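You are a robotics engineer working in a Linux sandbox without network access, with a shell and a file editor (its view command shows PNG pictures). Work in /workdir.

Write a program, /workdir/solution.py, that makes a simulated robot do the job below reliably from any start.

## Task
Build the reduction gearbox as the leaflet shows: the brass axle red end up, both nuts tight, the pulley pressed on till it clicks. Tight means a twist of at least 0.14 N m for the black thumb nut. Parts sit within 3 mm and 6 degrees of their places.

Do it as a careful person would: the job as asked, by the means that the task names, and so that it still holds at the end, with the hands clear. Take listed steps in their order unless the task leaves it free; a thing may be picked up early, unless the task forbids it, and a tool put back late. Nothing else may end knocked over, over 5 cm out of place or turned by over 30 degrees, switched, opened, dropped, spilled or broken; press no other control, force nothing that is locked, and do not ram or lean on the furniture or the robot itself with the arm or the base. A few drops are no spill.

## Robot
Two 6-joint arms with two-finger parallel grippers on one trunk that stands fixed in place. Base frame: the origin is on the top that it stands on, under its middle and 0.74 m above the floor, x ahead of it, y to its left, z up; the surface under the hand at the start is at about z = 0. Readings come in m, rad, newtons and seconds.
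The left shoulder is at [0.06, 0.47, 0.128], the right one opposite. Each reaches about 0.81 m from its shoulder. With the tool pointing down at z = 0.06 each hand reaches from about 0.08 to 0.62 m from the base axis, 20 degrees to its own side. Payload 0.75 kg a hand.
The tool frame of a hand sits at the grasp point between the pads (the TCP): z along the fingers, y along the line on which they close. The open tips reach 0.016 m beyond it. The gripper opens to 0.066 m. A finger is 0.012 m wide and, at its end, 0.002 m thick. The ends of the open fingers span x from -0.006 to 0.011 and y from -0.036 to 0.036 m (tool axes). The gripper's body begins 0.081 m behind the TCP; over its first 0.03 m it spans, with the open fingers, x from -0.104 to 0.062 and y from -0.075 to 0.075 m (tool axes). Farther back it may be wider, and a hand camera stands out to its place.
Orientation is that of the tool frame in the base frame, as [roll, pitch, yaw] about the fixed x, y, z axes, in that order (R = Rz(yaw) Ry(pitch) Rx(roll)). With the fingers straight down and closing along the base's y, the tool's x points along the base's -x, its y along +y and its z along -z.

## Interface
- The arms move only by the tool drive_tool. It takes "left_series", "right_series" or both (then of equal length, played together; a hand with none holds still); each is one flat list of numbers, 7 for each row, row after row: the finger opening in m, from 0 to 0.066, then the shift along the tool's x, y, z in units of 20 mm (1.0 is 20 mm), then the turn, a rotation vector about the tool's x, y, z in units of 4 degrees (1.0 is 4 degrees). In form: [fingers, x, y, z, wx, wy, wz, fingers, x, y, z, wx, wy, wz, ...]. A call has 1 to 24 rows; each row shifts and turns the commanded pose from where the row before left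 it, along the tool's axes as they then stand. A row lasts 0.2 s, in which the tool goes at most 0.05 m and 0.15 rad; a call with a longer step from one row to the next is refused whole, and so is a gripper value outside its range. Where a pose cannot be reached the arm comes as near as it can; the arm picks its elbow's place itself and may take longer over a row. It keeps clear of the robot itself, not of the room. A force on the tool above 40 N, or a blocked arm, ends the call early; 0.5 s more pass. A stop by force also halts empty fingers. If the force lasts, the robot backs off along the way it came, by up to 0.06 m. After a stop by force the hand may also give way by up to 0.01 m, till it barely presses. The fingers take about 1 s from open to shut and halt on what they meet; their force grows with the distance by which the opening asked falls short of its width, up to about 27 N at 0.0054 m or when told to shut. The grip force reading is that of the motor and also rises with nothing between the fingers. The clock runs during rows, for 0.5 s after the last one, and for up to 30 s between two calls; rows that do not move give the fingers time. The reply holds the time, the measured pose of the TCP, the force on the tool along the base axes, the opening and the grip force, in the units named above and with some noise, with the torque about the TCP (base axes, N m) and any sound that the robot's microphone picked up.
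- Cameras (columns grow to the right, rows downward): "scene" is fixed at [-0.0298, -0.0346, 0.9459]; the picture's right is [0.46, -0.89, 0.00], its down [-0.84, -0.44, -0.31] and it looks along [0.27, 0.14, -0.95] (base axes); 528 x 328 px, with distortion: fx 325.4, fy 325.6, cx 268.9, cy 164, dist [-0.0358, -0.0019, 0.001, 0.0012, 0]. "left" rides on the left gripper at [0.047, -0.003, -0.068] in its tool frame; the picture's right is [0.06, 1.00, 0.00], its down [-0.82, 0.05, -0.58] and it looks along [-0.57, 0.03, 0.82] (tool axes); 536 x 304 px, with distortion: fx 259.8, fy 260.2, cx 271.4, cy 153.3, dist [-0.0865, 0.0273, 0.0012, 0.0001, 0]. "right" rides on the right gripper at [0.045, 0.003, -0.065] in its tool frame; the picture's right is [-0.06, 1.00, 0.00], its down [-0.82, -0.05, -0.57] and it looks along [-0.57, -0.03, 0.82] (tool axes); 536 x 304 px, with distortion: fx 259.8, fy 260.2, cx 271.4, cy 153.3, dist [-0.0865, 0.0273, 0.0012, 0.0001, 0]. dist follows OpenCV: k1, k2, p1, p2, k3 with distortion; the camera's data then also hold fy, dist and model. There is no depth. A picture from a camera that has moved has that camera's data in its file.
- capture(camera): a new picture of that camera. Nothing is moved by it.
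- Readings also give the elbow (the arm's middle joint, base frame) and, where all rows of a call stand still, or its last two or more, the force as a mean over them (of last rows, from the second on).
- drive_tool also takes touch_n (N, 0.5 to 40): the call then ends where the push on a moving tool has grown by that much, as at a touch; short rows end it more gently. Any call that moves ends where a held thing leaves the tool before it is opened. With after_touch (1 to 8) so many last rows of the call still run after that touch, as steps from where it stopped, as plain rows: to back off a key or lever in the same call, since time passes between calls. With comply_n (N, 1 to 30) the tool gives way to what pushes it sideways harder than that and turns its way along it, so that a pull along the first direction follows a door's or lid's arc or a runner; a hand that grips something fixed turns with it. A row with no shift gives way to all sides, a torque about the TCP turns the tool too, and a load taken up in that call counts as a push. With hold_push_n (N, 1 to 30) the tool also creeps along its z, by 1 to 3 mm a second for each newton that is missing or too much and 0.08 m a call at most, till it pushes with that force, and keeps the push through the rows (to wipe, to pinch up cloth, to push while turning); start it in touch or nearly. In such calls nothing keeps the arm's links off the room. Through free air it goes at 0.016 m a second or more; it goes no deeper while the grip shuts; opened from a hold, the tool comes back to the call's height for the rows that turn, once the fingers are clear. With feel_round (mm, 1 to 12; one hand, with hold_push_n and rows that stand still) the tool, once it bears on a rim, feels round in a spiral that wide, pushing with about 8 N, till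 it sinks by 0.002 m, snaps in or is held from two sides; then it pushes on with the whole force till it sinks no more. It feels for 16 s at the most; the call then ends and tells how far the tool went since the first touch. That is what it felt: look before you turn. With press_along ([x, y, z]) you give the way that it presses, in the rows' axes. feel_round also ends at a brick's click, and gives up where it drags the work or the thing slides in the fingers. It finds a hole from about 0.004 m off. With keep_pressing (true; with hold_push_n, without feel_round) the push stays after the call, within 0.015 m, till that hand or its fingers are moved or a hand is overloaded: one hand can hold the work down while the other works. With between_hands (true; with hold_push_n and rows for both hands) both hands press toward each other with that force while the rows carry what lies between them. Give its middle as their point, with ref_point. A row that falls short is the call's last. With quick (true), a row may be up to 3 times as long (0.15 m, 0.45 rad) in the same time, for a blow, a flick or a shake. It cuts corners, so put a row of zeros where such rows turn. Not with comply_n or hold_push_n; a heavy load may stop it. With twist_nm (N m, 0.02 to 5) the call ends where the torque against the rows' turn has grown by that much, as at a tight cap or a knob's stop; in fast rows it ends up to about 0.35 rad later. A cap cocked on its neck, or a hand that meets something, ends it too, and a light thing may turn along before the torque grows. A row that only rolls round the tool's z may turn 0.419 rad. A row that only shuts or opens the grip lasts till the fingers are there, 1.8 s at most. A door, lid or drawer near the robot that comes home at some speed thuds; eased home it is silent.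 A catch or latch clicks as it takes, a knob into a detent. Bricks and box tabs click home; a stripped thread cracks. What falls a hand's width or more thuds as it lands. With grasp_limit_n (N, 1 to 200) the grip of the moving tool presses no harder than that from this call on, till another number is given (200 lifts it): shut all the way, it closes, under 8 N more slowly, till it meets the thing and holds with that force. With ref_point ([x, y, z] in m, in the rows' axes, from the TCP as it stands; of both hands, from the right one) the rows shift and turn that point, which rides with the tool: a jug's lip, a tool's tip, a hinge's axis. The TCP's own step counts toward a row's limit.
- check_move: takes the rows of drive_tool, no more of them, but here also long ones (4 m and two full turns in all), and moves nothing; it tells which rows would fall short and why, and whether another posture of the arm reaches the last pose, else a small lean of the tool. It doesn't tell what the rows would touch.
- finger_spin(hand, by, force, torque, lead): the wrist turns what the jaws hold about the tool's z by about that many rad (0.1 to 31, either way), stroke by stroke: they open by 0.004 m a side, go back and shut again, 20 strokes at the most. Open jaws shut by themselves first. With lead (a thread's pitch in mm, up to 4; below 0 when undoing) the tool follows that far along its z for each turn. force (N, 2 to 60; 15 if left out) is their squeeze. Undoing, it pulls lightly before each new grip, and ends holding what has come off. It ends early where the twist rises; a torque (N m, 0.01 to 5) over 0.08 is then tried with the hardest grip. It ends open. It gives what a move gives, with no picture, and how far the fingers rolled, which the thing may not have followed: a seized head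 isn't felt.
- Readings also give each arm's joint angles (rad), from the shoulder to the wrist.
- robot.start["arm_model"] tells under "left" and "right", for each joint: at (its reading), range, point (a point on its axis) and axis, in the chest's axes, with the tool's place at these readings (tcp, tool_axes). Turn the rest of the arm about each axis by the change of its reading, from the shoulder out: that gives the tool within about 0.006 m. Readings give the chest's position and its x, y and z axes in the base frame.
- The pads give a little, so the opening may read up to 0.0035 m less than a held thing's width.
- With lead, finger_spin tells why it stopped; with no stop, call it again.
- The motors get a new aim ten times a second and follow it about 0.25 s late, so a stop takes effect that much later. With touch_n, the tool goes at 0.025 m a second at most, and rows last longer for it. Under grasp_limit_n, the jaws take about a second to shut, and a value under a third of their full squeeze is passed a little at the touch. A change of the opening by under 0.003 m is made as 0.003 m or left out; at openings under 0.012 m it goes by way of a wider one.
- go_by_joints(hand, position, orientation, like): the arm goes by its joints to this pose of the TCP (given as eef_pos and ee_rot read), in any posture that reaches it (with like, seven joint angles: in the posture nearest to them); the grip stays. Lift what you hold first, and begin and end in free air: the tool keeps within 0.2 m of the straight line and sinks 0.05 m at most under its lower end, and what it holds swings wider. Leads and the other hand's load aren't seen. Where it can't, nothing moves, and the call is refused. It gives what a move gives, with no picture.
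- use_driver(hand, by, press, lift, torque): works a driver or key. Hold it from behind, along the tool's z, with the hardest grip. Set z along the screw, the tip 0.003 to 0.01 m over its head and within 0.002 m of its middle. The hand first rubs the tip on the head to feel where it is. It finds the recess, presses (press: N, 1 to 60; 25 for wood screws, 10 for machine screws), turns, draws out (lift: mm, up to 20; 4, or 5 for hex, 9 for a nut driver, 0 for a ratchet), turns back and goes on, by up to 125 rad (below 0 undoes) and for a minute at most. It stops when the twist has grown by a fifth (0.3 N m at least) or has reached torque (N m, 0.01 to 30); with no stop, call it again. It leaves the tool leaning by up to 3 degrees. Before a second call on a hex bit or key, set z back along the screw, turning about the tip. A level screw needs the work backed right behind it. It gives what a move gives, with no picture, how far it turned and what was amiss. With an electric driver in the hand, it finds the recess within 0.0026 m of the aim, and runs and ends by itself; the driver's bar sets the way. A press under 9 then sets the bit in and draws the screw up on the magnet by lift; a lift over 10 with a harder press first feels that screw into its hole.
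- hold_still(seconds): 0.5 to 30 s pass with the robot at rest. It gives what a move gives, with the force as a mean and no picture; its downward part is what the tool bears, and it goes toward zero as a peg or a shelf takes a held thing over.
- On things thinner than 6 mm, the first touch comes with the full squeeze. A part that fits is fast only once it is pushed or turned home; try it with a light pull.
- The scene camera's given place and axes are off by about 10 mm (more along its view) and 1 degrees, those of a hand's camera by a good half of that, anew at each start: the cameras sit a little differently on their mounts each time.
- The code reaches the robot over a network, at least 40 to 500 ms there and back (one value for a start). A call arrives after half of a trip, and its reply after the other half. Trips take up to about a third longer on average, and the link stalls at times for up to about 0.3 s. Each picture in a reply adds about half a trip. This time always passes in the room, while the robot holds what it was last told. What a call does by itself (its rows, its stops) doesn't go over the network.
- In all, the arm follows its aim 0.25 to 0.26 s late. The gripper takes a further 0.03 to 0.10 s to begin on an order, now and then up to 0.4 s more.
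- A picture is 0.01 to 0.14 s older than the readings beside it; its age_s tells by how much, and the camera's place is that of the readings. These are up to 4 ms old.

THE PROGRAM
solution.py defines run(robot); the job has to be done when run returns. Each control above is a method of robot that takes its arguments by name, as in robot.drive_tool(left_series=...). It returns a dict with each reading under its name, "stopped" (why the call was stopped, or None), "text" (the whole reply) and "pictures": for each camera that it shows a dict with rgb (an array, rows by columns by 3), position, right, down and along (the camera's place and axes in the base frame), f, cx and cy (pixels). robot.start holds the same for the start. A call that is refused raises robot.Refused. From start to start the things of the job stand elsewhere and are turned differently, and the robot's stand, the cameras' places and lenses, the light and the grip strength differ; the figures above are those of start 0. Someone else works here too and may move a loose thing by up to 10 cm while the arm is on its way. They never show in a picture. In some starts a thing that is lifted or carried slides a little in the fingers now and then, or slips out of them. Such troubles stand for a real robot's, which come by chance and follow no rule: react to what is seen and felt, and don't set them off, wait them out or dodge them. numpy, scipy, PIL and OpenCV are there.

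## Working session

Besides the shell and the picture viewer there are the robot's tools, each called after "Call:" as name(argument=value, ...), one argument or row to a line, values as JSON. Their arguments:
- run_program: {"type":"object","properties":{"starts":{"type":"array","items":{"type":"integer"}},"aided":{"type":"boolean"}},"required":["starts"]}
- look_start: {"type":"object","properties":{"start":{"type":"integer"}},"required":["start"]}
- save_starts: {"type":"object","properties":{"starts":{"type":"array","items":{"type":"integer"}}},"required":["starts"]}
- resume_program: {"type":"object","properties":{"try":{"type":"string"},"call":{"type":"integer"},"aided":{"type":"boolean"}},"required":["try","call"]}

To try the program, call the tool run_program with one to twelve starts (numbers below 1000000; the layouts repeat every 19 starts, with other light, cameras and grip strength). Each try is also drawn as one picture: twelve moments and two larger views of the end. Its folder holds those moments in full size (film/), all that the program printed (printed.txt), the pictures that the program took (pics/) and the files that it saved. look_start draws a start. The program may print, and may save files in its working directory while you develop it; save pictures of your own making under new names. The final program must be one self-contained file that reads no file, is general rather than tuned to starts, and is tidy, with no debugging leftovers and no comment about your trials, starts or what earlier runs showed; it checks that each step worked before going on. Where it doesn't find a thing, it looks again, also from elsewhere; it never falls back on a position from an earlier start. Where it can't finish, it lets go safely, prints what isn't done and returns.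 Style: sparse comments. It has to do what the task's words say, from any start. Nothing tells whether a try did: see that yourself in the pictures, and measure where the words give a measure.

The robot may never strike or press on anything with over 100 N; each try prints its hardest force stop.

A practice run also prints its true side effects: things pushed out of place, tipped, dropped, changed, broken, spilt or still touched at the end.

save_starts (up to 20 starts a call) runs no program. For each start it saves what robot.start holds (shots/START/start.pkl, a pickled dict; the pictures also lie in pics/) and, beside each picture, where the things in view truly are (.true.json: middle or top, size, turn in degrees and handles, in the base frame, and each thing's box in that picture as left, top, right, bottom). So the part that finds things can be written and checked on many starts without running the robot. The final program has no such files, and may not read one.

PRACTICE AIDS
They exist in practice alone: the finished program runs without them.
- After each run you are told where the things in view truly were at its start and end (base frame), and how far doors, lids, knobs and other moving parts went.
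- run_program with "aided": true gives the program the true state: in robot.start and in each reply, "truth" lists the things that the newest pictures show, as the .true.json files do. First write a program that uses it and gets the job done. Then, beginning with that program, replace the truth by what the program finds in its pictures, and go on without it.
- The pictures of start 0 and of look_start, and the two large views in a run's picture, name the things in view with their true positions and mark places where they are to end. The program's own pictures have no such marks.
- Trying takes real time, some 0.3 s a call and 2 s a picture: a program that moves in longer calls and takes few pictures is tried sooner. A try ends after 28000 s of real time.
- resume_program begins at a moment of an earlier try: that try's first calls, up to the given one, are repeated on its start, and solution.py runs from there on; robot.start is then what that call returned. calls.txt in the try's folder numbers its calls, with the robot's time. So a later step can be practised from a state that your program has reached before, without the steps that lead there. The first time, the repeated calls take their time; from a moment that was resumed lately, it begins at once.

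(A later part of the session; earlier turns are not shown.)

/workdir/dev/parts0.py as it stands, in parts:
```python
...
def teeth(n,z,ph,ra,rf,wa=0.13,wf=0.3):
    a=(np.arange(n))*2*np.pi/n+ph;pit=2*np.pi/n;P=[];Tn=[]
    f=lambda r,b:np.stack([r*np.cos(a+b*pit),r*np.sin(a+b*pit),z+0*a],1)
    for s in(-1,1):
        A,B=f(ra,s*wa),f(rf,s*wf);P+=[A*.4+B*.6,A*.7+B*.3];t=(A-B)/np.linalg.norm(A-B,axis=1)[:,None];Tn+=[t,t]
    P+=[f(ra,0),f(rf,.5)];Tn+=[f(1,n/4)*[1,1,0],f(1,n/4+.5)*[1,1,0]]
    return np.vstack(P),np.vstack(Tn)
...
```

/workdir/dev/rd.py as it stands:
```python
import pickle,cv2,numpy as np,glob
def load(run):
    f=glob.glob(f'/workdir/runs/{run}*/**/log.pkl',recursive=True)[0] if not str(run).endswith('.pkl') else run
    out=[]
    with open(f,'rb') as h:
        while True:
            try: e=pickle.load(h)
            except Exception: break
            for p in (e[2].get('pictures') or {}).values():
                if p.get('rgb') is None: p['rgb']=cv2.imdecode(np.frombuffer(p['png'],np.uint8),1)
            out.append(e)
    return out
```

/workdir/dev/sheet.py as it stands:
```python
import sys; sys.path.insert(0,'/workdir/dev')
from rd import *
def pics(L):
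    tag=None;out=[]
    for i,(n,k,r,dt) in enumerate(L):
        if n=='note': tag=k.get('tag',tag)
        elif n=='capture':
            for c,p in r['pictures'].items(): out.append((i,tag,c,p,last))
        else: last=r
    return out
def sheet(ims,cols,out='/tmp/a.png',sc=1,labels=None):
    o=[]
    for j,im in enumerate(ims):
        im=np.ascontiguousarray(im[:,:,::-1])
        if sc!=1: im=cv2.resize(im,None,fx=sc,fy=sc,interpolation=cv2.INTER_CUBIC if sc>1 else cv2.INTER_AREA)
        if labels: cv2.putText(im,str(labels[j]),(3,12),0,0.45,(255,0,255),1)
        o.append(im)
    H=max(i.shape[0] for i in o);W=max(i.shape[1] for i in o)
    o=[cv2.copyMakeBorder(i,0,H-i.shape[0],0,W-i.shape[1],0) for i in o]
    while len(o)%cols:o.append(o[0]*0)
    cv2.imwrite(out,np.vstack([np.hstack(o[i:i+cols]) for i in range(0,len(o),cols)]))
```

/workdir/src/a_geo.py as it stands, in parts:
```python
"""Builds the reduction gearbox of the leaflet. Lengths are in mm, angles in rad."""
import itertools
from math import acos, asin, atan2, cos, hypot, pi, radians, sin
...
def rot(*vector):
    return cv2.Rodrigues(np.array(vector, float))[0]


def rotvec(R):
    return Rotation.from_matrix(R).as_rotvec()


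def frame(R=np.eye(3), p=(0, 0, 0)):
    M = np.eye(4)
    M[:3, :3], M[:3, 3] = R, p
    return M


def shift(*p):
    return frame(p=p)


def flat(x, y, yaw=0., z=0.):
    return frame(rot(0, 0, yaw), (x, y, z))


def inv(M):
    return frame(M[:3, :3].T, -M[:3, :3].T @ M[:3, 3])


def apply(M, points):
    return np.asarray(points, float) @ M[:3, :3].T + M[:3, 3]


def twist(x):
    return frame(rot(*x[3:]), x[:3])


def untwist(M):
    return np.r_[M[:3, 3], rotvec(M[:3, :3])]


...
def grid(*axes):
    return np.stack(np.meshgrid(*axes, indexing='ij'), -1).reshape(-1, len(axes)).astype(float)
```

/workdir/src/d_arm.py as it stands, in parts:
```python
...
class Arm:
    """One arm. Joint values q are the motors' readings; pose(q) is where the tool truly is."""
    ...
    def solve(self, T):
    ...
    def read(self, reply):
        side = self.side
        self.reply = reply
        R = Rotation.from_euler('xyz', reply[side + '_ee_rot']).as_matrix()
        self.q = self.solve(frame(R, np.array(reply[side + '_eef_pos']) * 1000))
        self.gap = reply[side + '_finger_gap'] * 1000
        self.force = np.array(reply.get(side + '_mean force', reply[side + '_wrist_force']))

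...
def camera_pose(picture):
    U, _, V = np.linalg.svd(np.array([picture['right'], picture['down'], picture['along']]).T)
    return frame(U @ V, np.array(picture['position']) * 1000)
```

View /tmp/a.png

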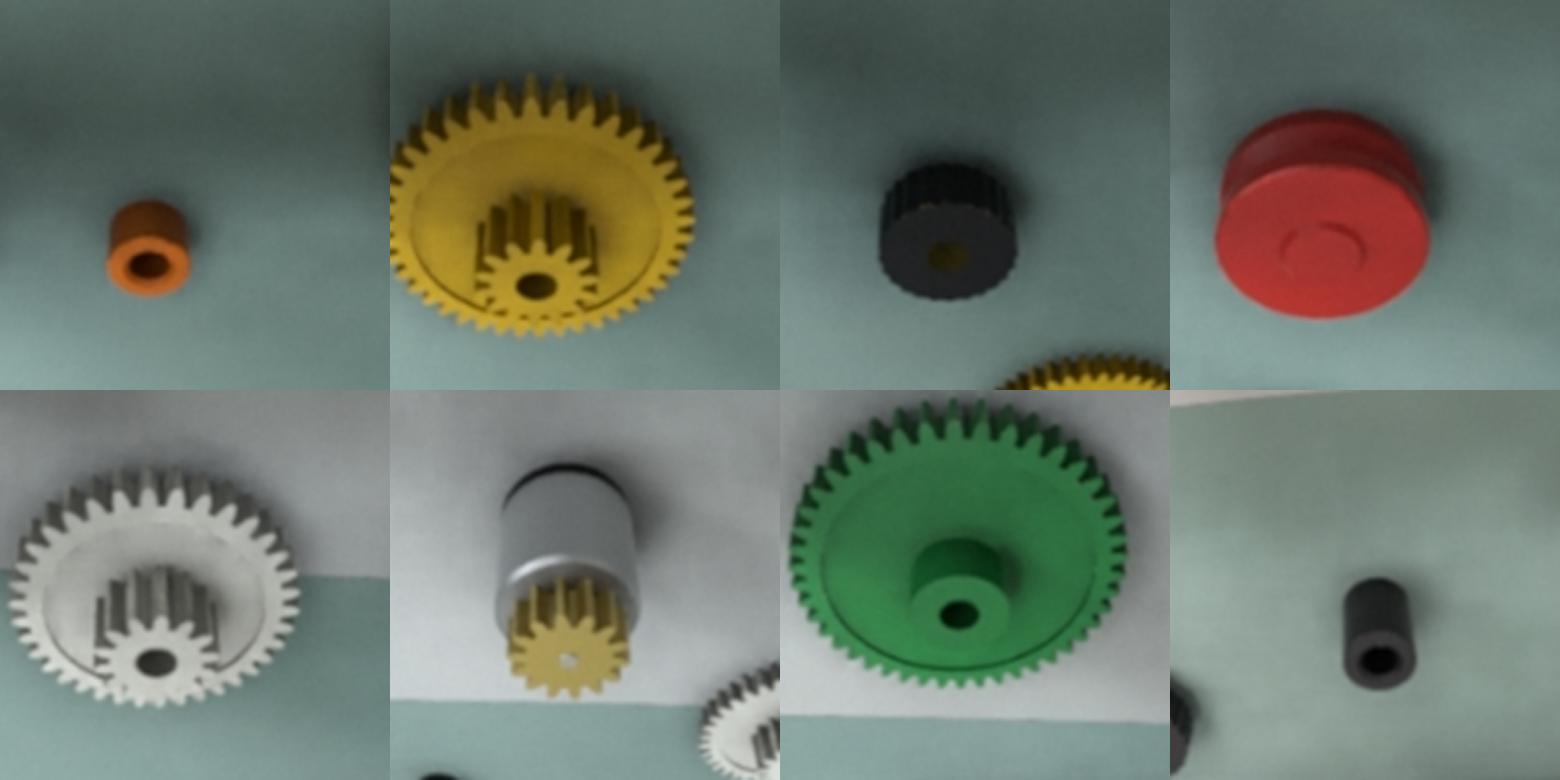

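View /tmp/b.png

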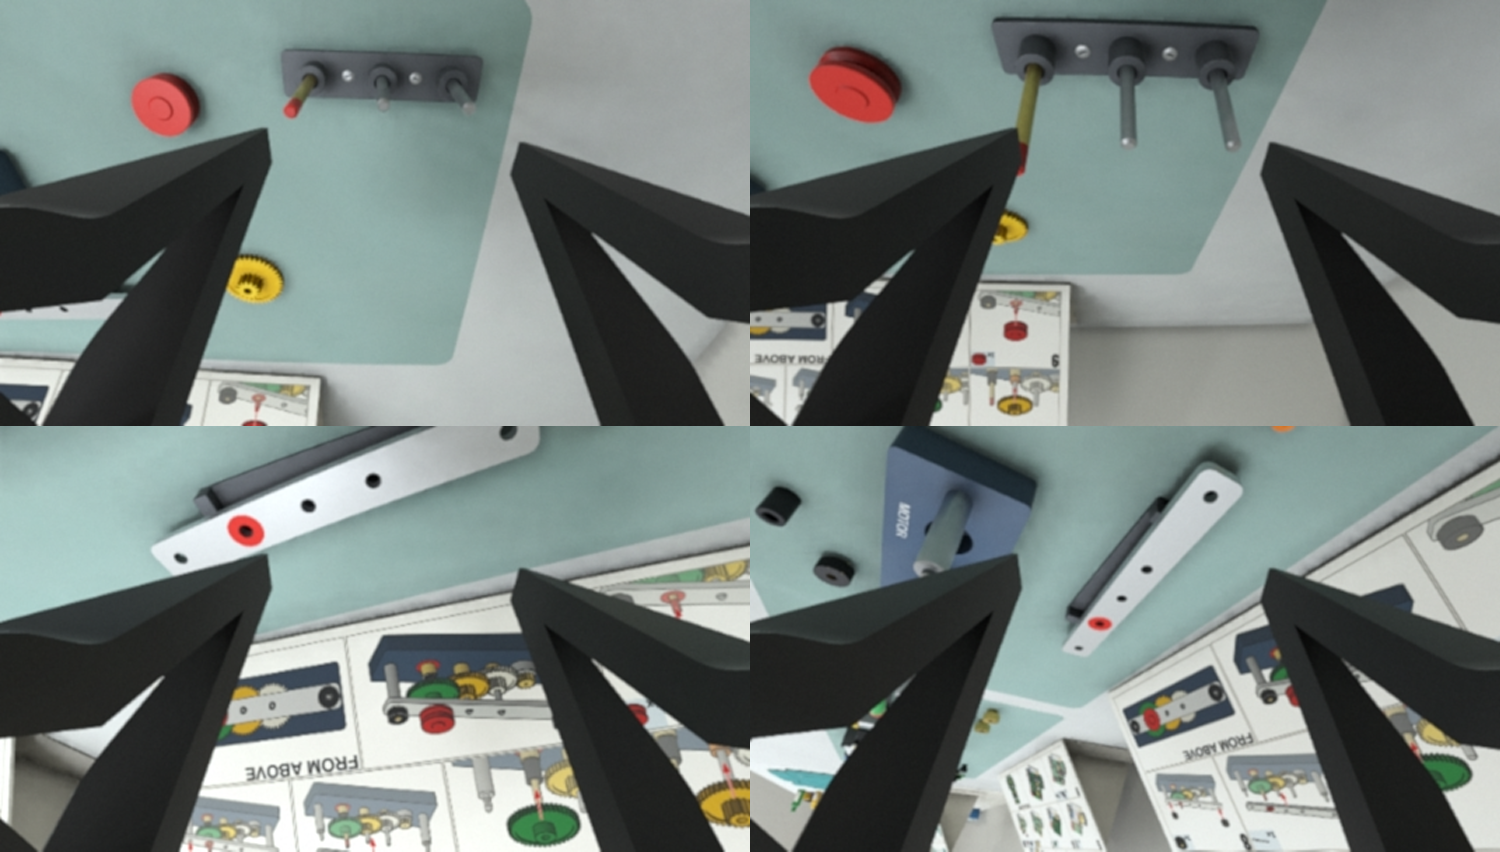

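```bash
cd /workdir; cat > src/b_shapes.py <<'EOF'


# ---------------------------------------------------------------- shapes

def circle(x, r, z):
    n = max(12, int(2.2 * r))
    a = (np.arange(n) + 0.5) * 2 * pi / n
    return np.c_[x + r * np.cos(a), r * np.sin(a), np.full(n, z), -np.sin(a), np.cos(a), np.zeros(n)]


def segment(a, b, step=4.):
    a, b = np.array(a, float), np.array(b, float)
    n = max(2, int(norm(b - a) / step))
    t = (np.arange(n)[:, None] + 0.5) / n
    return np.c_[a + t * (b - a), np.tile((b - a) / norm(b - a), (n, 1))]


def tooth_edges(count, z):
    pitch, edges = 2 * pi / count, []
    for side in (-1, 1):
        tip, root = (rot(0, 0, side * half * pitch) @ [0.6 * (count + out), 0, z]
                     for half, out in ((0.12, 2), (0.34, -2)))
        edges.append(np.r_[(tip + root) / 2, (tip - root) / norm(tip - root)])
    edges.append([0.6 * (count + 2) - 0.15, 0, z, 0, 1, 0])
    pairs = np.reshape(edges, (-1, 3))
    return np.vstack([(pairs @ rot(0, 0, -k * pitch)).reshape(-1, 6) for k in range(count)])


class Shape:
    """Upright solids along the x axis, with the origin in the middle of the foot.

    rounds and cores: (x, radius, bottom, top), with and without clean edges; blocks: (half length,
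    half width, bottom, top); rings: (x, radius, height); teeth: (count, bottom, top); paint:
    (colour, x, radius or half sizes, height).
    """

    def __init__(self, rounds=(), cores=(), blocks=(), rings=(), teeth=None, paint=()):
        self.rounds, self.blocks, self.teeth, self.paint = rounds, blocks, teeth, paint
        self.solids = [*rounds, *cores] + ([(0, 0.6 * teeth[0] - 0.5, *teeth[1:])] if teeth else [])
        self.height = max(solid[3] for solid in [*self.solids, *blocks])
        self.radius = max([solid[1] for solid in self.solids] + [block[0] for block in blocks])
        edges = [circle(*ring) for ring in rings] + [circle(x, r, z) for x, r, *ends in rounds for z in ends]
        for length, width, *ends in blocks:
            for side, z in itertools.product((-1, 1), ends):
                edges += [segment((5 - length, side * width, z), (length - 5, side * width, z), 6),
                          segment((side * length, 5 - width, z), (side * length, width - 5, z))]
        self.fixed = np.vstack(edges + [np.zeros((0, 6))])
        if teeth:
            self.fine = tooth_edges(teeth[0], teeth[2])
            self.blurred = np.vstack([circle(0, 0.6 * teeth[0] + 0.3, z) for z in teeth[1:]])

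    def edges(self, eye):
        """Rows of point and direction, for the edges that can be seen from eye."""
        edges = [self.fixed]
        if self.teeth:
            edges.append(self.fine if norm(eye) < TEETH_RANGE else self.blurred)
        for x, r, bottom, top in self.rounds:
            bearing = atan2(eye[1], eye[0] - x)
            half = acos(min(1, r / max(hypot(eye[0] - x, eye[1]), 1e-6)))
            if half > 0.5 and top - bottom > 4:
                for a in (bearing - half, bearing + half):
                    foot = x + r * cos(a), r * sin(a)
                    edges.append(segment((*foot, bottom + 1), (*foot, top - 1), 2.5))
        edges = np.vstack(edges)
        return edges[~self.hides(edges[:, :3], eye)]

    def hides(self, points, eye, slack=0.3):
        way = eye - points
        way[abs(way) < 1e-9] = 1e-9
        hidden = np.zeros(len(points), bool)
        for x, r, bottom, top in self.solids:
            out = points[:, :2] - [x, 0]
            a, b = (way[:, :2] ** 2).sum(1), (out * way[:, :2]).sum(1)
            root = np.sqrt(np.maximum(b * b - a * ((out ** 2).sum(1) - (r - slack) ** 2), 0))
            levels = (np.array([[bottom + slack], [top - slack]]) - points[:, 2]) / way[:, 2]
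            hidden |= (np.maximum((-b - root) / a, levels.min(0)).clip(0)
                       < np.minimum((root - b) / a, levels.max(0)).clip(None, 1))
        for length, width, bottom, top in self.blocks:
            low = (np.array([-length, -width, bottom]) + slack - points) / way
            high = (np.array([length, width, top]) - slack - points) / way
            hidden |= np.minimum(low, high).max(1).clip(0) < np.maximum(low, high).min(1).clip(None, 1)
        return hidden

    def distance(self, points):
        x, y, z = points.T
        sides = [(np.hypot(x - at, y) - r, bottom, top) for at, r, bottom, top in self.solids]
        sides += [(np.maximum(abs(x) - length, abs(y) - width), bottom, top)
                  for length, width, bottom, top in self.blocks]
        return np.min([np.maximum(side, np.maximum(bottom - z, z - top)) for side, bottom, top in sides], 0)


def gear(count, colour, **hub):
    return Shape(teeth=(count, 0, 6), paint=[(colour, 0, 0.6 * count, 5)], **hub)


TEETH_RANGE = 190.
POCKET, FIRST, MIDDLE, OUTPUT, POSTS = -55., -25., 7.4, 42.2, (-84., 84.)
BUSHES = FIRST, MIDDLE, OUTPUT
SLOTS = -38., 0., 38.
SHAPES = {
    'bed': Shape(blocks=[(98, 32, 0, 20.1)],
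                 rounds=[(x, 7.45, 20.1, 32) for x in BUSHES] + [(x, 6.3, 20.1, 64.5) for x in POSTS]
                 + [(x, 2.75, 64.5, 81) for x in POSTS],
                 rings=[(POCKET, 12.2, 20.1), (OUTPUT, 12, 20.1)] + [(x, 3.8, 32) for x in BUSHES],
                 paint=[('blue', 0, (98, 32), 18), ('red', OUTPUT, 12, 20)]),
    'bridge plate': Shape(blocks=[(96, 12, 0, 6)],
                          rings=[(x, 3.4, 6) for x in BUSHES + POSTS] + [(OUTPUT, 9, 6)],
                          paint=[('pale', 0, (96, 12), 6), ('red', OUTPUT, 9, 6)]),
    'rack': Shape(blocks=[(54, 14, 0, 4)], rounds=[(x, 8, 4, 18) for x in SLOTS],
                  rings=[(x, 3, 4.5) for x in (-19, 19)],
                  paint=[('dark', 0, (54, 14), 4), ('red', SLOTS[2], 3, 65)]),
    'motor': Shape(rounds=[(0, 12, 0, 26)], teeth=(14, 27, 36), paint=[('brass', 0, 9, 34), ('grey', 0, 12, 14)]),
    'steel axle': Shape(rounds=[(0, 3, 1, 53)], paint=[('grey', 0, 3, 45)]),
    'brass axle': Shape(rounds=[(0, 3, 1, 65)], paint=[('red', 0, 3, 61)]),
    'long collar': Shape(rounds=[(0, 6.5, 0, 18)], rings=[(0, 3.4, 18)], paint=[('black', 0, 7.5, 9)]),
    'short collar': Shape(rounds=[(0, 6.5, 0, 9)], rings=[(0, 3.4, 9)], paint=[('orange', 0, 7, 5)]),
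    'white gear': gear(36, 'white', cores=[(0, 8.5, 6, 16)], rings=[(0, 3.3, 16)]),
    'yellow gear': gear(40, 'yellow', cores=[(0, 8.5, 6, 16)], rings=[(0, 3.3, 16)]),
    'green gear': gear(44, 'green', rounds=[(0, 8, 6, 14)], rings=[(0, 3.3, 14)]),
    'thumb nut': Shape(rounds=[(0, 11, 0, 12)], rings=[(0, 3, 12)], paint=[('black', 0, 11.5, 6)]),
    'pulley': Shape(rounds=[(0, 17, 0, 14)], paint=[('red', 0, 17.5, 8)]),
}


class Thing:
    def __init__(self, kind, pose):
        self.kind, self.shape, self.pose = kind, SHAPES[kind], pose
EOF
cat > src/c_vision.py <<'EOF'


# ---------------------------------------------------------------- pictures

# Corners of a finger in the tool's frame; y counts outward from its pad.
FINGER = np.array([[8.4, 0.25, 19.1], [-1.5, 0, 17.7], [15.6, 19.8, -20], [-15.3, 3.9, -20],
                   [24, 38, -50], [-26, 7, -50], [27, 5.5, -47], [30, 45, -52]])


def finger_corners(gap, side):
    return (FINGER + [0, gap / 2, 0]) * [1, side, 1]


class Fingers:
    """The fingers' sharp edges, which show where the camera sits on the hand."""

    def __init__(self, gap):
        edges = []
        for side in (-1, 1):
            near, far, outer, inner = finger_corners(gap, side)[:4]
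            for a, b, start, end in ((near, outer, .04, .75), (far, inner, .04, .9), (near, far, .15, .85)):
                edges.append(segment(a + (b - a) * start, a + (b - a) * end, 1.2))
        self.fixed = np.vstack(edges)

    def edges(self, eye):
        return self.fixed


class Fit(NamedTuple):
    pose: np.ndarray
    spread: np.ndarray
    support: float
    seen: float
    relative: np.ndarray
    information: np.ndarray
    pull: np.ndarray


def spread_of(*sigmas):
    """Covariance of a twist, from three spreads in mm and three in degrees."""
    return np.diag(np.r_[sigmas[:3], np.radians(sigmas[3:])] ** 2)


class View:
    """A picture of a hand's camera."""

    def __init__(self, picture, arm):
        self.arm, self.gap = arm, arm.gap
        self.q = arm.solve(camera_pose(picture) @ inv(arm.told_mount))
        self.focal = np.array([picture['f'], picture['fy']])
        self.centre = np.array([picture['cx'], picture['cy']])
        self.lens = picture['dist']
        self.rgb = picture['rgb']
        self.size = np.array(self.rgb.shape[1::-1])
        self.prepare()

    def prepare(self):
        """Takes up the arm's present calibration."""
        self.tool = self.arm.pose(self.q)
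        self.camera = self.tool @ self.arm.mount
        self.eye = self.camera[:3, 3]
        self.free = np.ones(self.rgb.shape[:2], np.uint8)
        for side in (-1, 1):
            corners = apply(inv(self.arm.mount), finger_corners(self.gap, side))
            outline = np.vstack([segment(a, b, 2)[:, :3] for a, b in itertools.combinations(corners, 2)] + [corners])
            hull = cv2.convexHull(self.project(outline[outline[:, 2] > 3]).round().astype(np.int32))
            cv2.fillConvexPoly(self.free, hull, 0)
        self.free = cv2.erode(self.free, np.ones((5, 5), np.uint8), borderValue=0)

    @cached_property
    def image(self):
        return cv2.GaussianBlur(self.rgb.astype(np.float32) / 255, (0, 0), 0.6)

    @cached_property
    def slopes(self):
        root = np.sqrt(self.image + 0.05)
        u, v = (cv2.Sobel(root, cv2.CV_32F, *order, scale=0.25) for order in ((1, 0), (0, 1)))
        return np.dstack([(u * u).sum(2), (u * v).sum(2), (v * v).sum(2)])

    def project(self, points):
        """Pixels of points in the camera's frame."""
        depth = np.maximum(points[..., 2], 1e-3)
        x, y = points[..., 0] / depth, points[..., 1] / depth
        k1, k2, p1, p2, k3 = self.lens
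        r2 = np.minimum(x * x + y * y, 2.5)
        gain = 1 + r2 * (k1 + r2 * (k2 + r2 * k3))
        pixels = np.stack([x * gain + 2 * p1 * x * y + p2 * (r2 + 2 * x * x),
                           y * gain + 2 * p2 * x * y + p1 * (r2 + 2 * y * y)], -1)
        return (pixels * self.focal + self.centre).clip(-3000, 3000)

    @staticmethod
    def sample(image, pixels):
        return cv2.remap(image, pixels.astype(np.float32), None, cv2.INTER_LINEAR)

    def shows(self, points, others=()):
        """Which of these points of the room are in plain view."""
        shown = self.sample(self.free, self.project(apply(inv(self.camera), points))[None])[0] > 0
        for thing in others:
            local = inv(thing.pose)
            shown &= ~thing.shape.hides(apply(local, points), apply(local, self.eye), -0.4)
        return shown

    def outline(self, shape, pose, others):
        """A shape's edges in plain view, and their share of those that face the camera."""
        edges = shape.edges(apply(inv(pose), self.eye))
        if others is None:
            return edges, 1.
        shown = self.shows(apply(pose, edges[:, :3]), others)
        return edges[shown], shown.mean()

    def place_edges(self, edges, relative):
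        pixels = self.project(apply(relative, edges[:, :3]))
        along = self.project(apply(relative, edges[:, :3] + 0.1 * edges[:, 3:])) - pixels
        along /= norm(along, axis=1, keepdims=True) + 1e-9
        return pixels, along, along[:, ::-1] * [-1, 1]

    def search(self, shape, pose, offsets, others=(), turns=(0,)):
        """The pose, among those shifted and turned so, whose edges match the picture's best."""
        best = -1, pose
        for turned in (pose @ flat(0, 0, turn) for turn in turns):
            edges = self.outline(shape, turned, others)[0]
            if len(edges) < 6:
                continue
            relative = inv(self.camera) @ turned
            u, v = self.place_edges(edges, relative)[2].T
            shifts = offsets @ (self.camera[:3, :3].T @ pose[:3, :3]).T
            slopes = self.sample(self.slopes, self.project(apply(relative, edges[:, :3]) + shifts[:, None]))
            across = (slopes * np.c_[u * u, 2 * u * v, v * v]).sum(2).clip(0)
            along = (slopes[..., 0] + slopes[..., 2] - across).clip(0)
            contrast = (np.sqrt(across) - np.sqrt(along)).clip(0)
            scores = (contrast / (contrast + 0.06)).mean(1)
            if scores.max() > best[0]:
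                best = scores.max(), pose @ shift(*offsets[scores.argmax()]) @ inv(pose) @ turned
        return best[1]

    def nearest_edges(self, edges, relative, reach):
        """For each edge point: the picture's edge near it, the normal, its weight and its bright side."""
        pixels, along, normals = self.place_edges(edges, relative)
        steps = np.arange(-reach - 1, reach + 1.1, 0.5)
        line = pixels[:, None] + steps[:, None] * normals[:, None]
        profile = sum(self.sample(self.image, line + k * along[:, None]) for k in (-0.8, 0, 0.8)) / 3
        change, steps = profile[:, 2:] - profile[:, :-2], steps[1:-1]
        slope = norm(change, axis=2)
        peaks = (slope[:, 1:-1] >= slope[:, 2:]) & (slope[:, 1:-1] > slope[:, :-2])
        merit = peaks * np.sqrt(slope[:, 1:-1]) * np.exp(-0.5 * (steps[1:-1] / reach) ** 2)
        i, j = np.arange(len(edges)), merit.argmax(1) + 1
        a, b, c = slope[i, j - 1], slope[i, j], slope[i, j + 1]
        offset = (steps[j] + 0.25 * (a - c) / np.minimum(a - 2 * b + c, -1e-9)).clip(-reach, reach)
        weights = ((b / np.sqrt(profile[i, j].mean(1) + 0.05) - 0.016) / 0.06).clip(0, 1) * peaks.any(1)
        return pixels + offset[:, None] * normals, normals, weights, np.sign(change[i, j].sum(1))

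    def fit(self, shape, pose, spread, others=(), start=None, reaches=(3, 2, 1.5)):
        """Moves a shape that is expected at pose till its edges lie on the picture's."""
        prior = np.zeros((7, 7))
        prior[:6, :6], prior[6, 6] = np.linalg.inv(spread), 0.2 ** -2
        expected, relative = (inv(self.camera) @ M for M in (pose, pose if start is None else start))
        bleed = 0.
        for reach in reaches:
            edges, seen = self.outline(shape, self.camera @ relative, others)
            if len(edges) < 6:
                return Fit(pose, spread, 0., 0., expected, np.zeros((6, 6)), np.zeros(6))
            found, normals, weights, bright = self.nearest_edges(edges, relative, reach)
            for _ in range(3):
                points = apply(relative, edges[:, :3])
                miss = ((self.project(points) - found) * normals).sum(1) + bleed * bright
                gain = normals * self.focal / points[:, 2:]
                gain = np.c_[gain, -(gain * points[:, :2]).sum(1) / points[:, 2]] @ relative[:3, :3]
                J = np.c_[gain, np.cross(edges[:, :3], gain), bright]
                trust = weights / (1 + (miss / (0.3 * reach)) ** 2) / 0.4 ** 2 * min(1, 60 / len(edges))
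                H, g = J.T @ (J * trust[:, None]), J.T @ (trust * miss)
                step = -np.linalg.solve(H + prior, g + prior @ np.r_[untwist(inv(expected) @ relative), bleed])
                relative, bleed = relative @ twist(step[:6]), bleed + step[6]
        support = np.mean(np.sqrt(weights) * np.exp(-0.5 * (miss / 0.7) ** 2))
        information = H[:6, :6] - np.outer(H[:6, 6], H[:6, 6]) / (H[6, 6] + prior[6, 6])
        return Fit(self.camera @ relative, np.linalg.inv(information + prior[:6, :6]), support, seen,
                   relative, information, (g + H @ step)[:6])

    def fit_mount(self):
        """Finds where the camera truly sits, from the fingers in the picture."""
        fingers, start = Fingers(self.gap), self.tool
        for step, x, z in ((1.5, 9, 13), (0.5, 3, 3)):
            offsets = step * grid(range(-x, x + 1), range(-x + 1, x), range(-z, z + 1))
            start = self.search(fingers, start, offsets, None)
        fit = self.fit(fingers, self.tool, spread_of(8, 8, 10, 0.5, 0.5, 0.5), None, start)
        return inv(fit.relative), fit
EOF
sed -i 's/^import itertools/import itertools\nfrom functools import cached_property/; s/^from math import .*/&\nfrom typing import NamedTuple/' src/a_geo.py
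cat > dev/env.py <<'EOF'
import sys,glob,os; sys.path.insert(0,'/workdir/dev')
from sheet import *
for _f in sorted(glob.glob('/workdir/src/*.py')): exec(compile(open(_f).read(),_f,'exec'))
np.set_printoptions(suppress=True,linewidth=200,precision=2)
class FakeRobot:
    def __init__(s,st): s.start=st
def setup(L):
    R=FakeRobot(L[0][2]); arms={s:Arm(R,s) for s in('left','right')}
    for s,a in arms.items():
        a.mount=a.finger_mount=View(R.start['pictures'][s],a).fit_mount()[0]
    return R,arms
def views(L,arms,tags=None):
    o={}
    for i,tag,c,p,last in pics(L):
        if c in arms and (tags is None or tag in tags):
            arms[c].read(last); o[i]=View(p,arms[c]); o[i].tag=tag; o[i].idx=i
    return o
NAMES={'gearbox bed':'bed','pinion motor':'motor','short steel axle':'steel axle','long output axle':'brass axle','white nylon gear':'white gear','yellow nylon gear':'yellow gear','green nylon gear':'green gear','black thumb nut':'thumb nut','output pulley':'pulley'}
def truth(L):
    o=[]
    for e in L:
        for t in e[2].get('truth') or []:
            k=NAMES.get(t['name'],t['name'])
            if k in SHAPES and not any(u.kind==k and norm(u.pose[:2,3]-np.array(t['centre'][:2])*1000)<5 for u in o):
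                o.append(Thing(k,flat(t['centre'][0]*1000,t['centre'][1]*1000,radians(t['yaw']),t['foot_top_z'][0]*1000)))
    b=[u for u in o if u.kind=='brass axle']
    if b: o.append(Thing('rack',flat(b[0].pose[0,3],b[0].pose[1,3]+38,-pi/2)))
    return o
def overlay(v,items,sc=2,mask=True,crop=None):
    im=cv2.resize(v.rgb,None,fx=sc,fy=sc,interpolation=cv2.INTER_CUBIC)
    if mask:
        for c in cv2.findContours(v.free.copy(),cv2.RETR_LIST,cv2.CHAIN_APPROX_NONE)[0]: cv2.polylines(im,[((c+.5)*sc).astype(np.int32)],True,(0,255,0),1)
    for shape,pose,others in items:
        e=v.outline(shape,pose,others)[0]
        for u in v.project(apply(inv(v.camera)@pose,e[:,:3])): cv2.circle(im,(int((u[0]+.5)*sc),int((u[1]+.5)*sc)),1,(255,0,255),-1)
    if crop is not None:
        u=(v.project(apply(inv(v.camera),crop[0]))*sc).astype(int);w=crop[1]
        im=cv2.copyMakeBorder(im,w,w,w,w,0);u=u.clip(0,np.array(im.shape[1::-1])-2*w);im=im[u[1]:u[1]+2*w,u[0]:u[0]+2*w]
    return im
EOF
cat > /tmp/t.py <<'EOF'
exec(open('/workdir/dev/env.py').read())
import pickle,time
ims=[];out=[]
for s in range(19):
    st=pickle.load(open(f'/workdir/shots/{s}/start.pkl','rb'));R=FakeRobot(st)
    for h in('left','right'):
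        a=Arm(R,h);v=View(st['pictures'][h],a);t=time.time();m,f=v.fit_mount();a.mount=m;v.prepare()
        out.append(np.r_[m[:3,3],m[:3,3]-a.told_mount[:3,3],np.degrees(rotvec(m[:3,:3]@a.told_mount[:3,:3].T)),f.support,time.time()-t])
        ims.append(overlay(v,[(Fingers(v.gap),v.tool,None)],1))
out=np.array(out);print(out.mean(0),out.std(0),out.min(0),out.max(0),sep='\n');print(np.sqrt(np.diag(f.spread))*[1,1,1,57,57,57])
o=[out[:,0].argmin(),out[:,0].argmax(),out[:,1].argmin(),out[:,2].argmin(),out[:,2].argmax(),out[:,9].argmin()]
sheet([ims[i] for i in o],3)
EOF
python /tmp/t.py
```

```text
[ 47.41   0.35 -66.91   0.55   0.41   1.43  -0.01  -0.08   0.02   0.97   0.08]
[4.51 4.25 6.93 4.69 3.26 7.15 0.4  0.32 0.37 0.02 0.01]
[ 37.49  -7.73 -79.39  -8.93  -5.84 -12.9   -0.79  -0.63  -0.7    0.84   0.08]
[ 56.87   7.48 -52.18  10.49   8.89  16.33   0.71   0.61   0.79   0.99   0.15]
[0.06 0.07 0.28 0.17 0.15 0.12]
```

View /tmp/a.png

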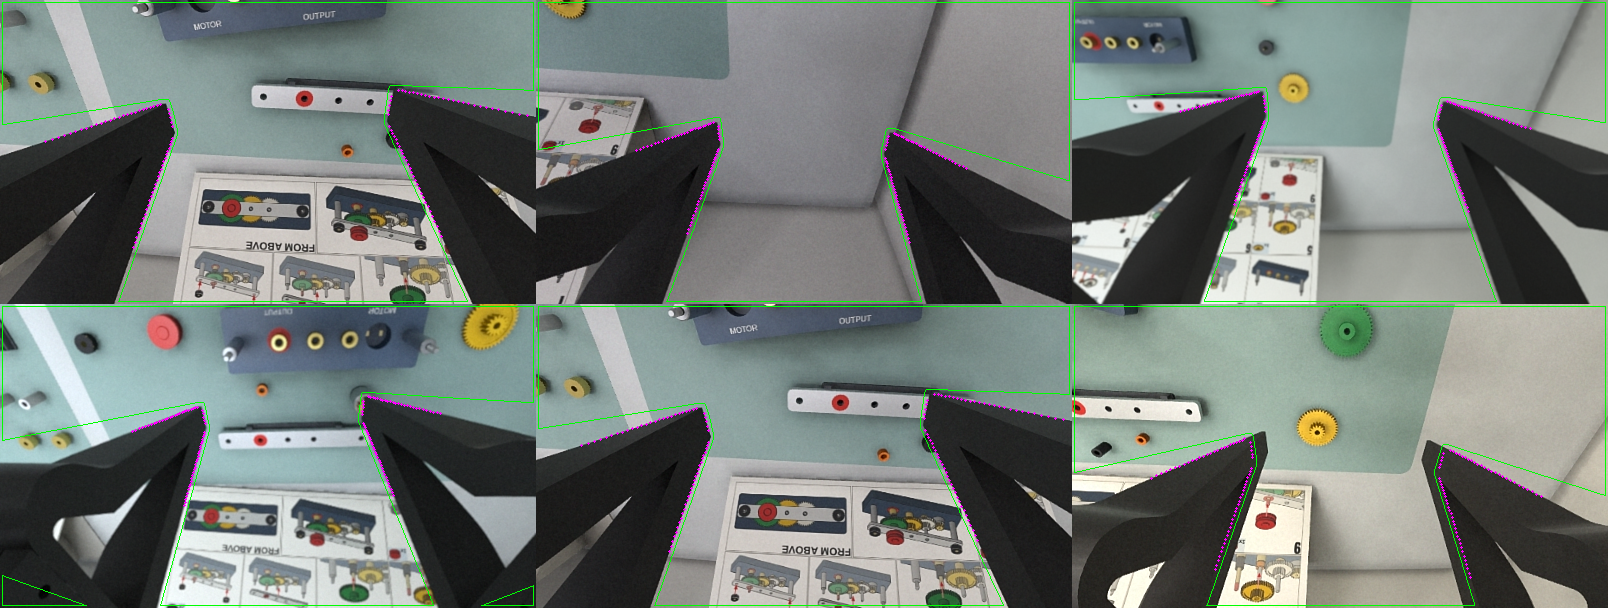

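```bash
cd /workdir; python - <<'EOF'
s=open('src/c_vision.py').read()
s=s.replace("[24, 38, -50], [-26, 7, -50], [27, 5.5, -47], [30, 45, -52]])","[22.5, 36, -50], [-26, 7, -50], [27, 5.5, -47], [-20, 45, -68], [15, 50, -68]])")
s=s.replace("others=(), turns=(0,)):","others=(), turns=(0,), plenty=0.06):").replace("(contrast + 0.06)).mean(1)","(contrast + plenty)).mean(1)")
s=s.replace("start = self.search(fingers, start, offsets, None)","start = self.search(fingers, start, offsets, None, plenty=0.5)")
open('src/c_vision.py','w').write(s)
EOF
python /tmp/t.py
cat > /tmp/t2.py <<'EOF'
exec(open('/workdir/dev/env.py').read())
for r in sorted(glob.glob('/workdir/runs/00[89]*')):
    L=load(os.path.basename(r)+'/');R,arms=setup(L);V=views(L,arms)
    for s,a in arms.items():
        o=np.array([np.r_[(untwist(v.fit_mount()[0]@inv(a.mount)))[3:]*57.3,(v.fit_mount()[0]-a.mount)[:3,3]] for v in V.values() if v.arm is a])
        print(r[-7:],s,np.median(o,0),o.std(0))
EOF
sed -i "s#f'/workdir/runs/{run}\*/\*\*/log.pkl'#f'/workdir/runs/{run}*/**/log.pkl' if not run.endswith('/') else f'/workdir/runs/{run}log.pkl'#" dev/rd.py; python /tmp/t2.py
```

```text
[ 47.59   0.32 -67.3    0.72   0.38   1.04  -0.01  -0.08   0.02   0.97   0.09]
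[4.98 4.22 6.64 5.18 3.26 6.82 0.39 0.32 0.34 0.04 0.01]
[ 37.49  -7.72 -79.39  -8.93  -5.84 -12.9   -0.79  -0.63  -0.7    0.72   0.08]
[ 61.88   7.48 -52.18  16.08   8.86  16.34   0.71   0.62   0.78   0.99   0.14]
[0.06 0.07 0.28 0.17 0.15 0.12]
_start0 left [-0.08 -0.02 -0.08  0.02 -0.22  0.02] [0.04 0.04 0.04 0.04 0.11 0.06]
_start0 right [ 0.06 -0.01  0.06  0.01  0.16  0.02] [0.07 0.07 0.03 0.11 0.13 0.07]
_start2 left [ 0.05 -0.03  0.04  0.04  0.13 -0.01] [0.05 0.02 0.03 0.03 0.11 0.05]
_start2 right [ 0.   -0.   -0.01  0.01 -0.02 -0.05] [0.03 0.04 0.02 0.07 0.06 0.1 ]
_start1 left [-0.11 -0.01 -0.06  0.   -0.25  0.04] [0.07 0.04 0.04 0.04 0.15 0.1 ]
_start1 right [-0.02  0.04 -0.04 -0.05 -0.07 -0.04] [0.03 0.03 0.02 0.05 0.07 0.05]
start12 left [-0.05 -0.07 -0.02  0.09 -0.1  -0.01] [0.03 0.05 0.02 0.06 0.07 0.05]
start12 right [ 0.04  0.03 -0.   -0.02  0.05 -0.02] [0.06 0.06 0.05 0.07 0.13 0.13]
start17 left [-0.14 -0.06 -0.11  0.05 -0.35  0.06] [0.03 0.03 0.03 0.05 0.08 0.05]
start17 right [ 0.04 -0.   -0.   -0.02  0.04  0.08] [0.02 0.02 0.02 0.03 0.04 0.04]
_start4 left [-0.    0.03  0.   -0.03 -0.    0.01] [0.03 0.03 0.01 0.03 0.05 0.04]
_start4 right [0.06 0.01 0.02 0.   0.1  0.01] [0.04 0.03 0.02 0.04 0.07 0.1 ]
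_start6 left [ 0.02  0.02  0.01 -0.03  0.05 -0.01] [0.03 0.02 0.02 0.03 0.07 0.07]
_start6 right [ 0.02 -0.04  0.02  0.04  0.05  0.02] [0.03 0.02 0.02 0.02 0.06 0.02]
_start8 left [-0.07 -0.04 -0.02  0.05 -0.1   0.08] [0.03 0.03 0.03 0.04 0.08 0.12]
_start8 right [ 0.19 -0.01  0.41  0.91  1.67 -2.92] [0.03 0.05 0.03 0.07 0.08 0.1 ]
```

```bash
cd /workdir; python - <<'EOF'
s=open('src/c_vision.py').read()
s=s.replace("""        for step, x, z in ((1.5, 9, 13), (0.5, 3, 3)):
            offsets = step * grid(range(-x, x + 1), range(-x + 1, x), range(-z, z + 1))
""","""        for step, n in ((1.5, 15), (0.5, 4)):
            offsets = step * grid(*[range(-n, n + 1)] * 3)
""")
open('src/c_vision.py','w').write(s)
EOF
python /tmp/t.py
```

```text
[ 47.59   0.32 -67.3    0.72   0.38   1.04  -0.01  -0.08   0.02   0.97   0.3 ]
[4.98 4.22 6.64 5.18 3.26 6.82 0.39 0.32 0.34 0.04 0.05]
[ 37.49  -7.72 -79.39  -8.93  -5.84 -12.9   -0.79  -0.63  -0.7    0.72   0.26]
[ 61.88   7.48 -52.18  16.08   8.86  16.34   0.71   0.62   0.78   0.99   0.53]
[0.06 0.07 0.28 0.17 0.15 0.12]
```

View /tmp/a.png

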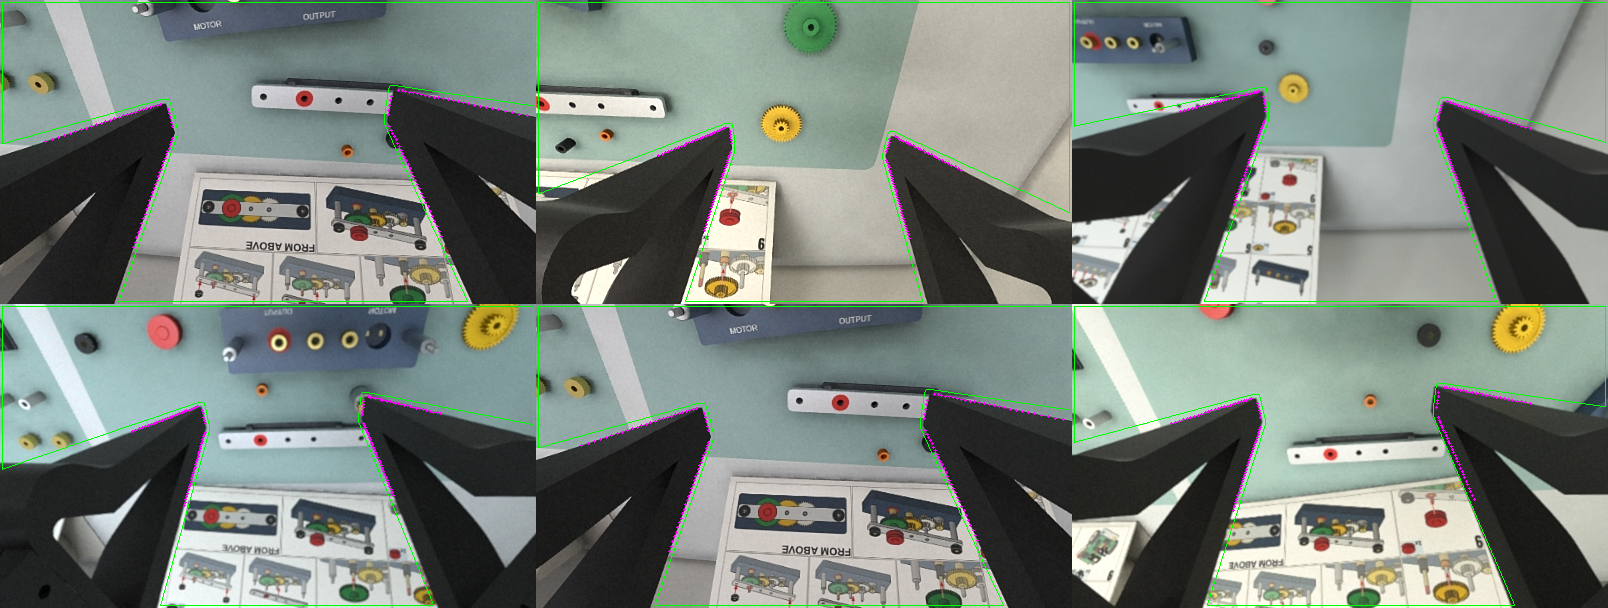

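```bash
cd /workdir; python - <<'EOF'
s=open('src/c_vision.py').read()
a=s.index("    def search(self"); b=s.index("    def nearest_edges")
s=s[:a]+'''    def search(self, shape, pose, reach, step, others=(), turns=(0,), plenty=0.06):
        """The pose within reach, along its own axes, where the shape's edges match the picture's best."""
        offsets = step * grid(*(range(-n, n + 1) for n in np.round(np.divide(reach, step)).astype(int)))
        blur = 0.35 * step * self.focal[0] / max(norm(pose[:3, 3] - self.eye), 60)
        image = cv2.GaussianBlur(self.slopes, (0, 0), blur) * hypot(1, blur)
        shifts = offsets @ pose[:3, :3].T
        best = -1, pose
        for turned in (pose @ flat(0, 0, turn) for turn in turns):
            edges = self.outline(shape, turned, others)[0]
            if len(edges) < 6:
                continue
            relative = inv(self.camera) @ turned
            u, v = self.place_edges(edges, relative)[2].T
            points = apply(relative, edges[:, :3]) + (shifts @ self.camera[:3, :3])[:, None]
            slopes = self.sample(image, self.project(points))
            across = (slopes * np.c_[u * u, 2 * u * v, v * v]).sum(2).clip(0)
            along = (slopes[..., 0] + slopes[..., 2] - across).clip(0)
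            contrast = (np.sqrt(across) - np.sqrt(along)).clip(0)
            scores = (contrast / (contrast + plenty)).mean(1)
            if scores.max() > best[0]:
                best = scores.max(), shift(*shifts[scores.argmax()]) @ turned
        return best[1]

'''+s[b:]
s=s.replace("""        for step, n in ((1.5, 15), (0.5, 4)):
            offsets = step * grid(*[range(-n, n + 1)] * 3)
            start = self.search(fingers, start, offsets, None, plenty=0.5)
""","""        for reach, step in (((20, 16, 24), 2), ((3, 3, 5), 0.5)):
            start = self.search(fingers, start, reach, step, None, plenty=0.5)
""")
open('src/c_vision.py','w').write(s)
EOF
python /tmp/t.py; python /tmp/t2.py | cut -c1-150 | tail -4
```

```text
[ 47.61   0.36 -67.38   0.74   0.42   0.96  -0.01  -0.08   0.03   0.98   0.13]
[4.95 4.24 6.69 5.15 3.25 6.88 0.39 0.32 0.35 0.01 0.01]
[ 37.49  -7.72 -79.39  -8.93  -5.84 -12.9   -0.79  -0.63  -0.7    0.94   0.12]
[ 61.88   7.48 -52.18  16.08   8.86  16.33   0.71   0.62   0.78   0.99   0.19]
[0.06 0.07 0.28 0.17 0.15 0.12]
_start6 left [ 0.02  0.02  0.01 -0.03  0.05 -0.01] [0.03 0.02 0.02 0.03 0.07 0.07]
_start6 right [ 0.02 -0.04  0.02  0.04  0.05  0.02] [0.03 0.02 0.02 0.02 0.06 0.02]
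_start8 left [-0.09 -0.05 -0.03  0.06 -0.14  0.08] [0.04 0.03 0.03 0.04 0.08 0.12]
_start8 right [ 0.1  -0.02  0.04  0.02  0.17  0.02] [0.03 0.05 0.03 0.07 0.08 0.11]
```

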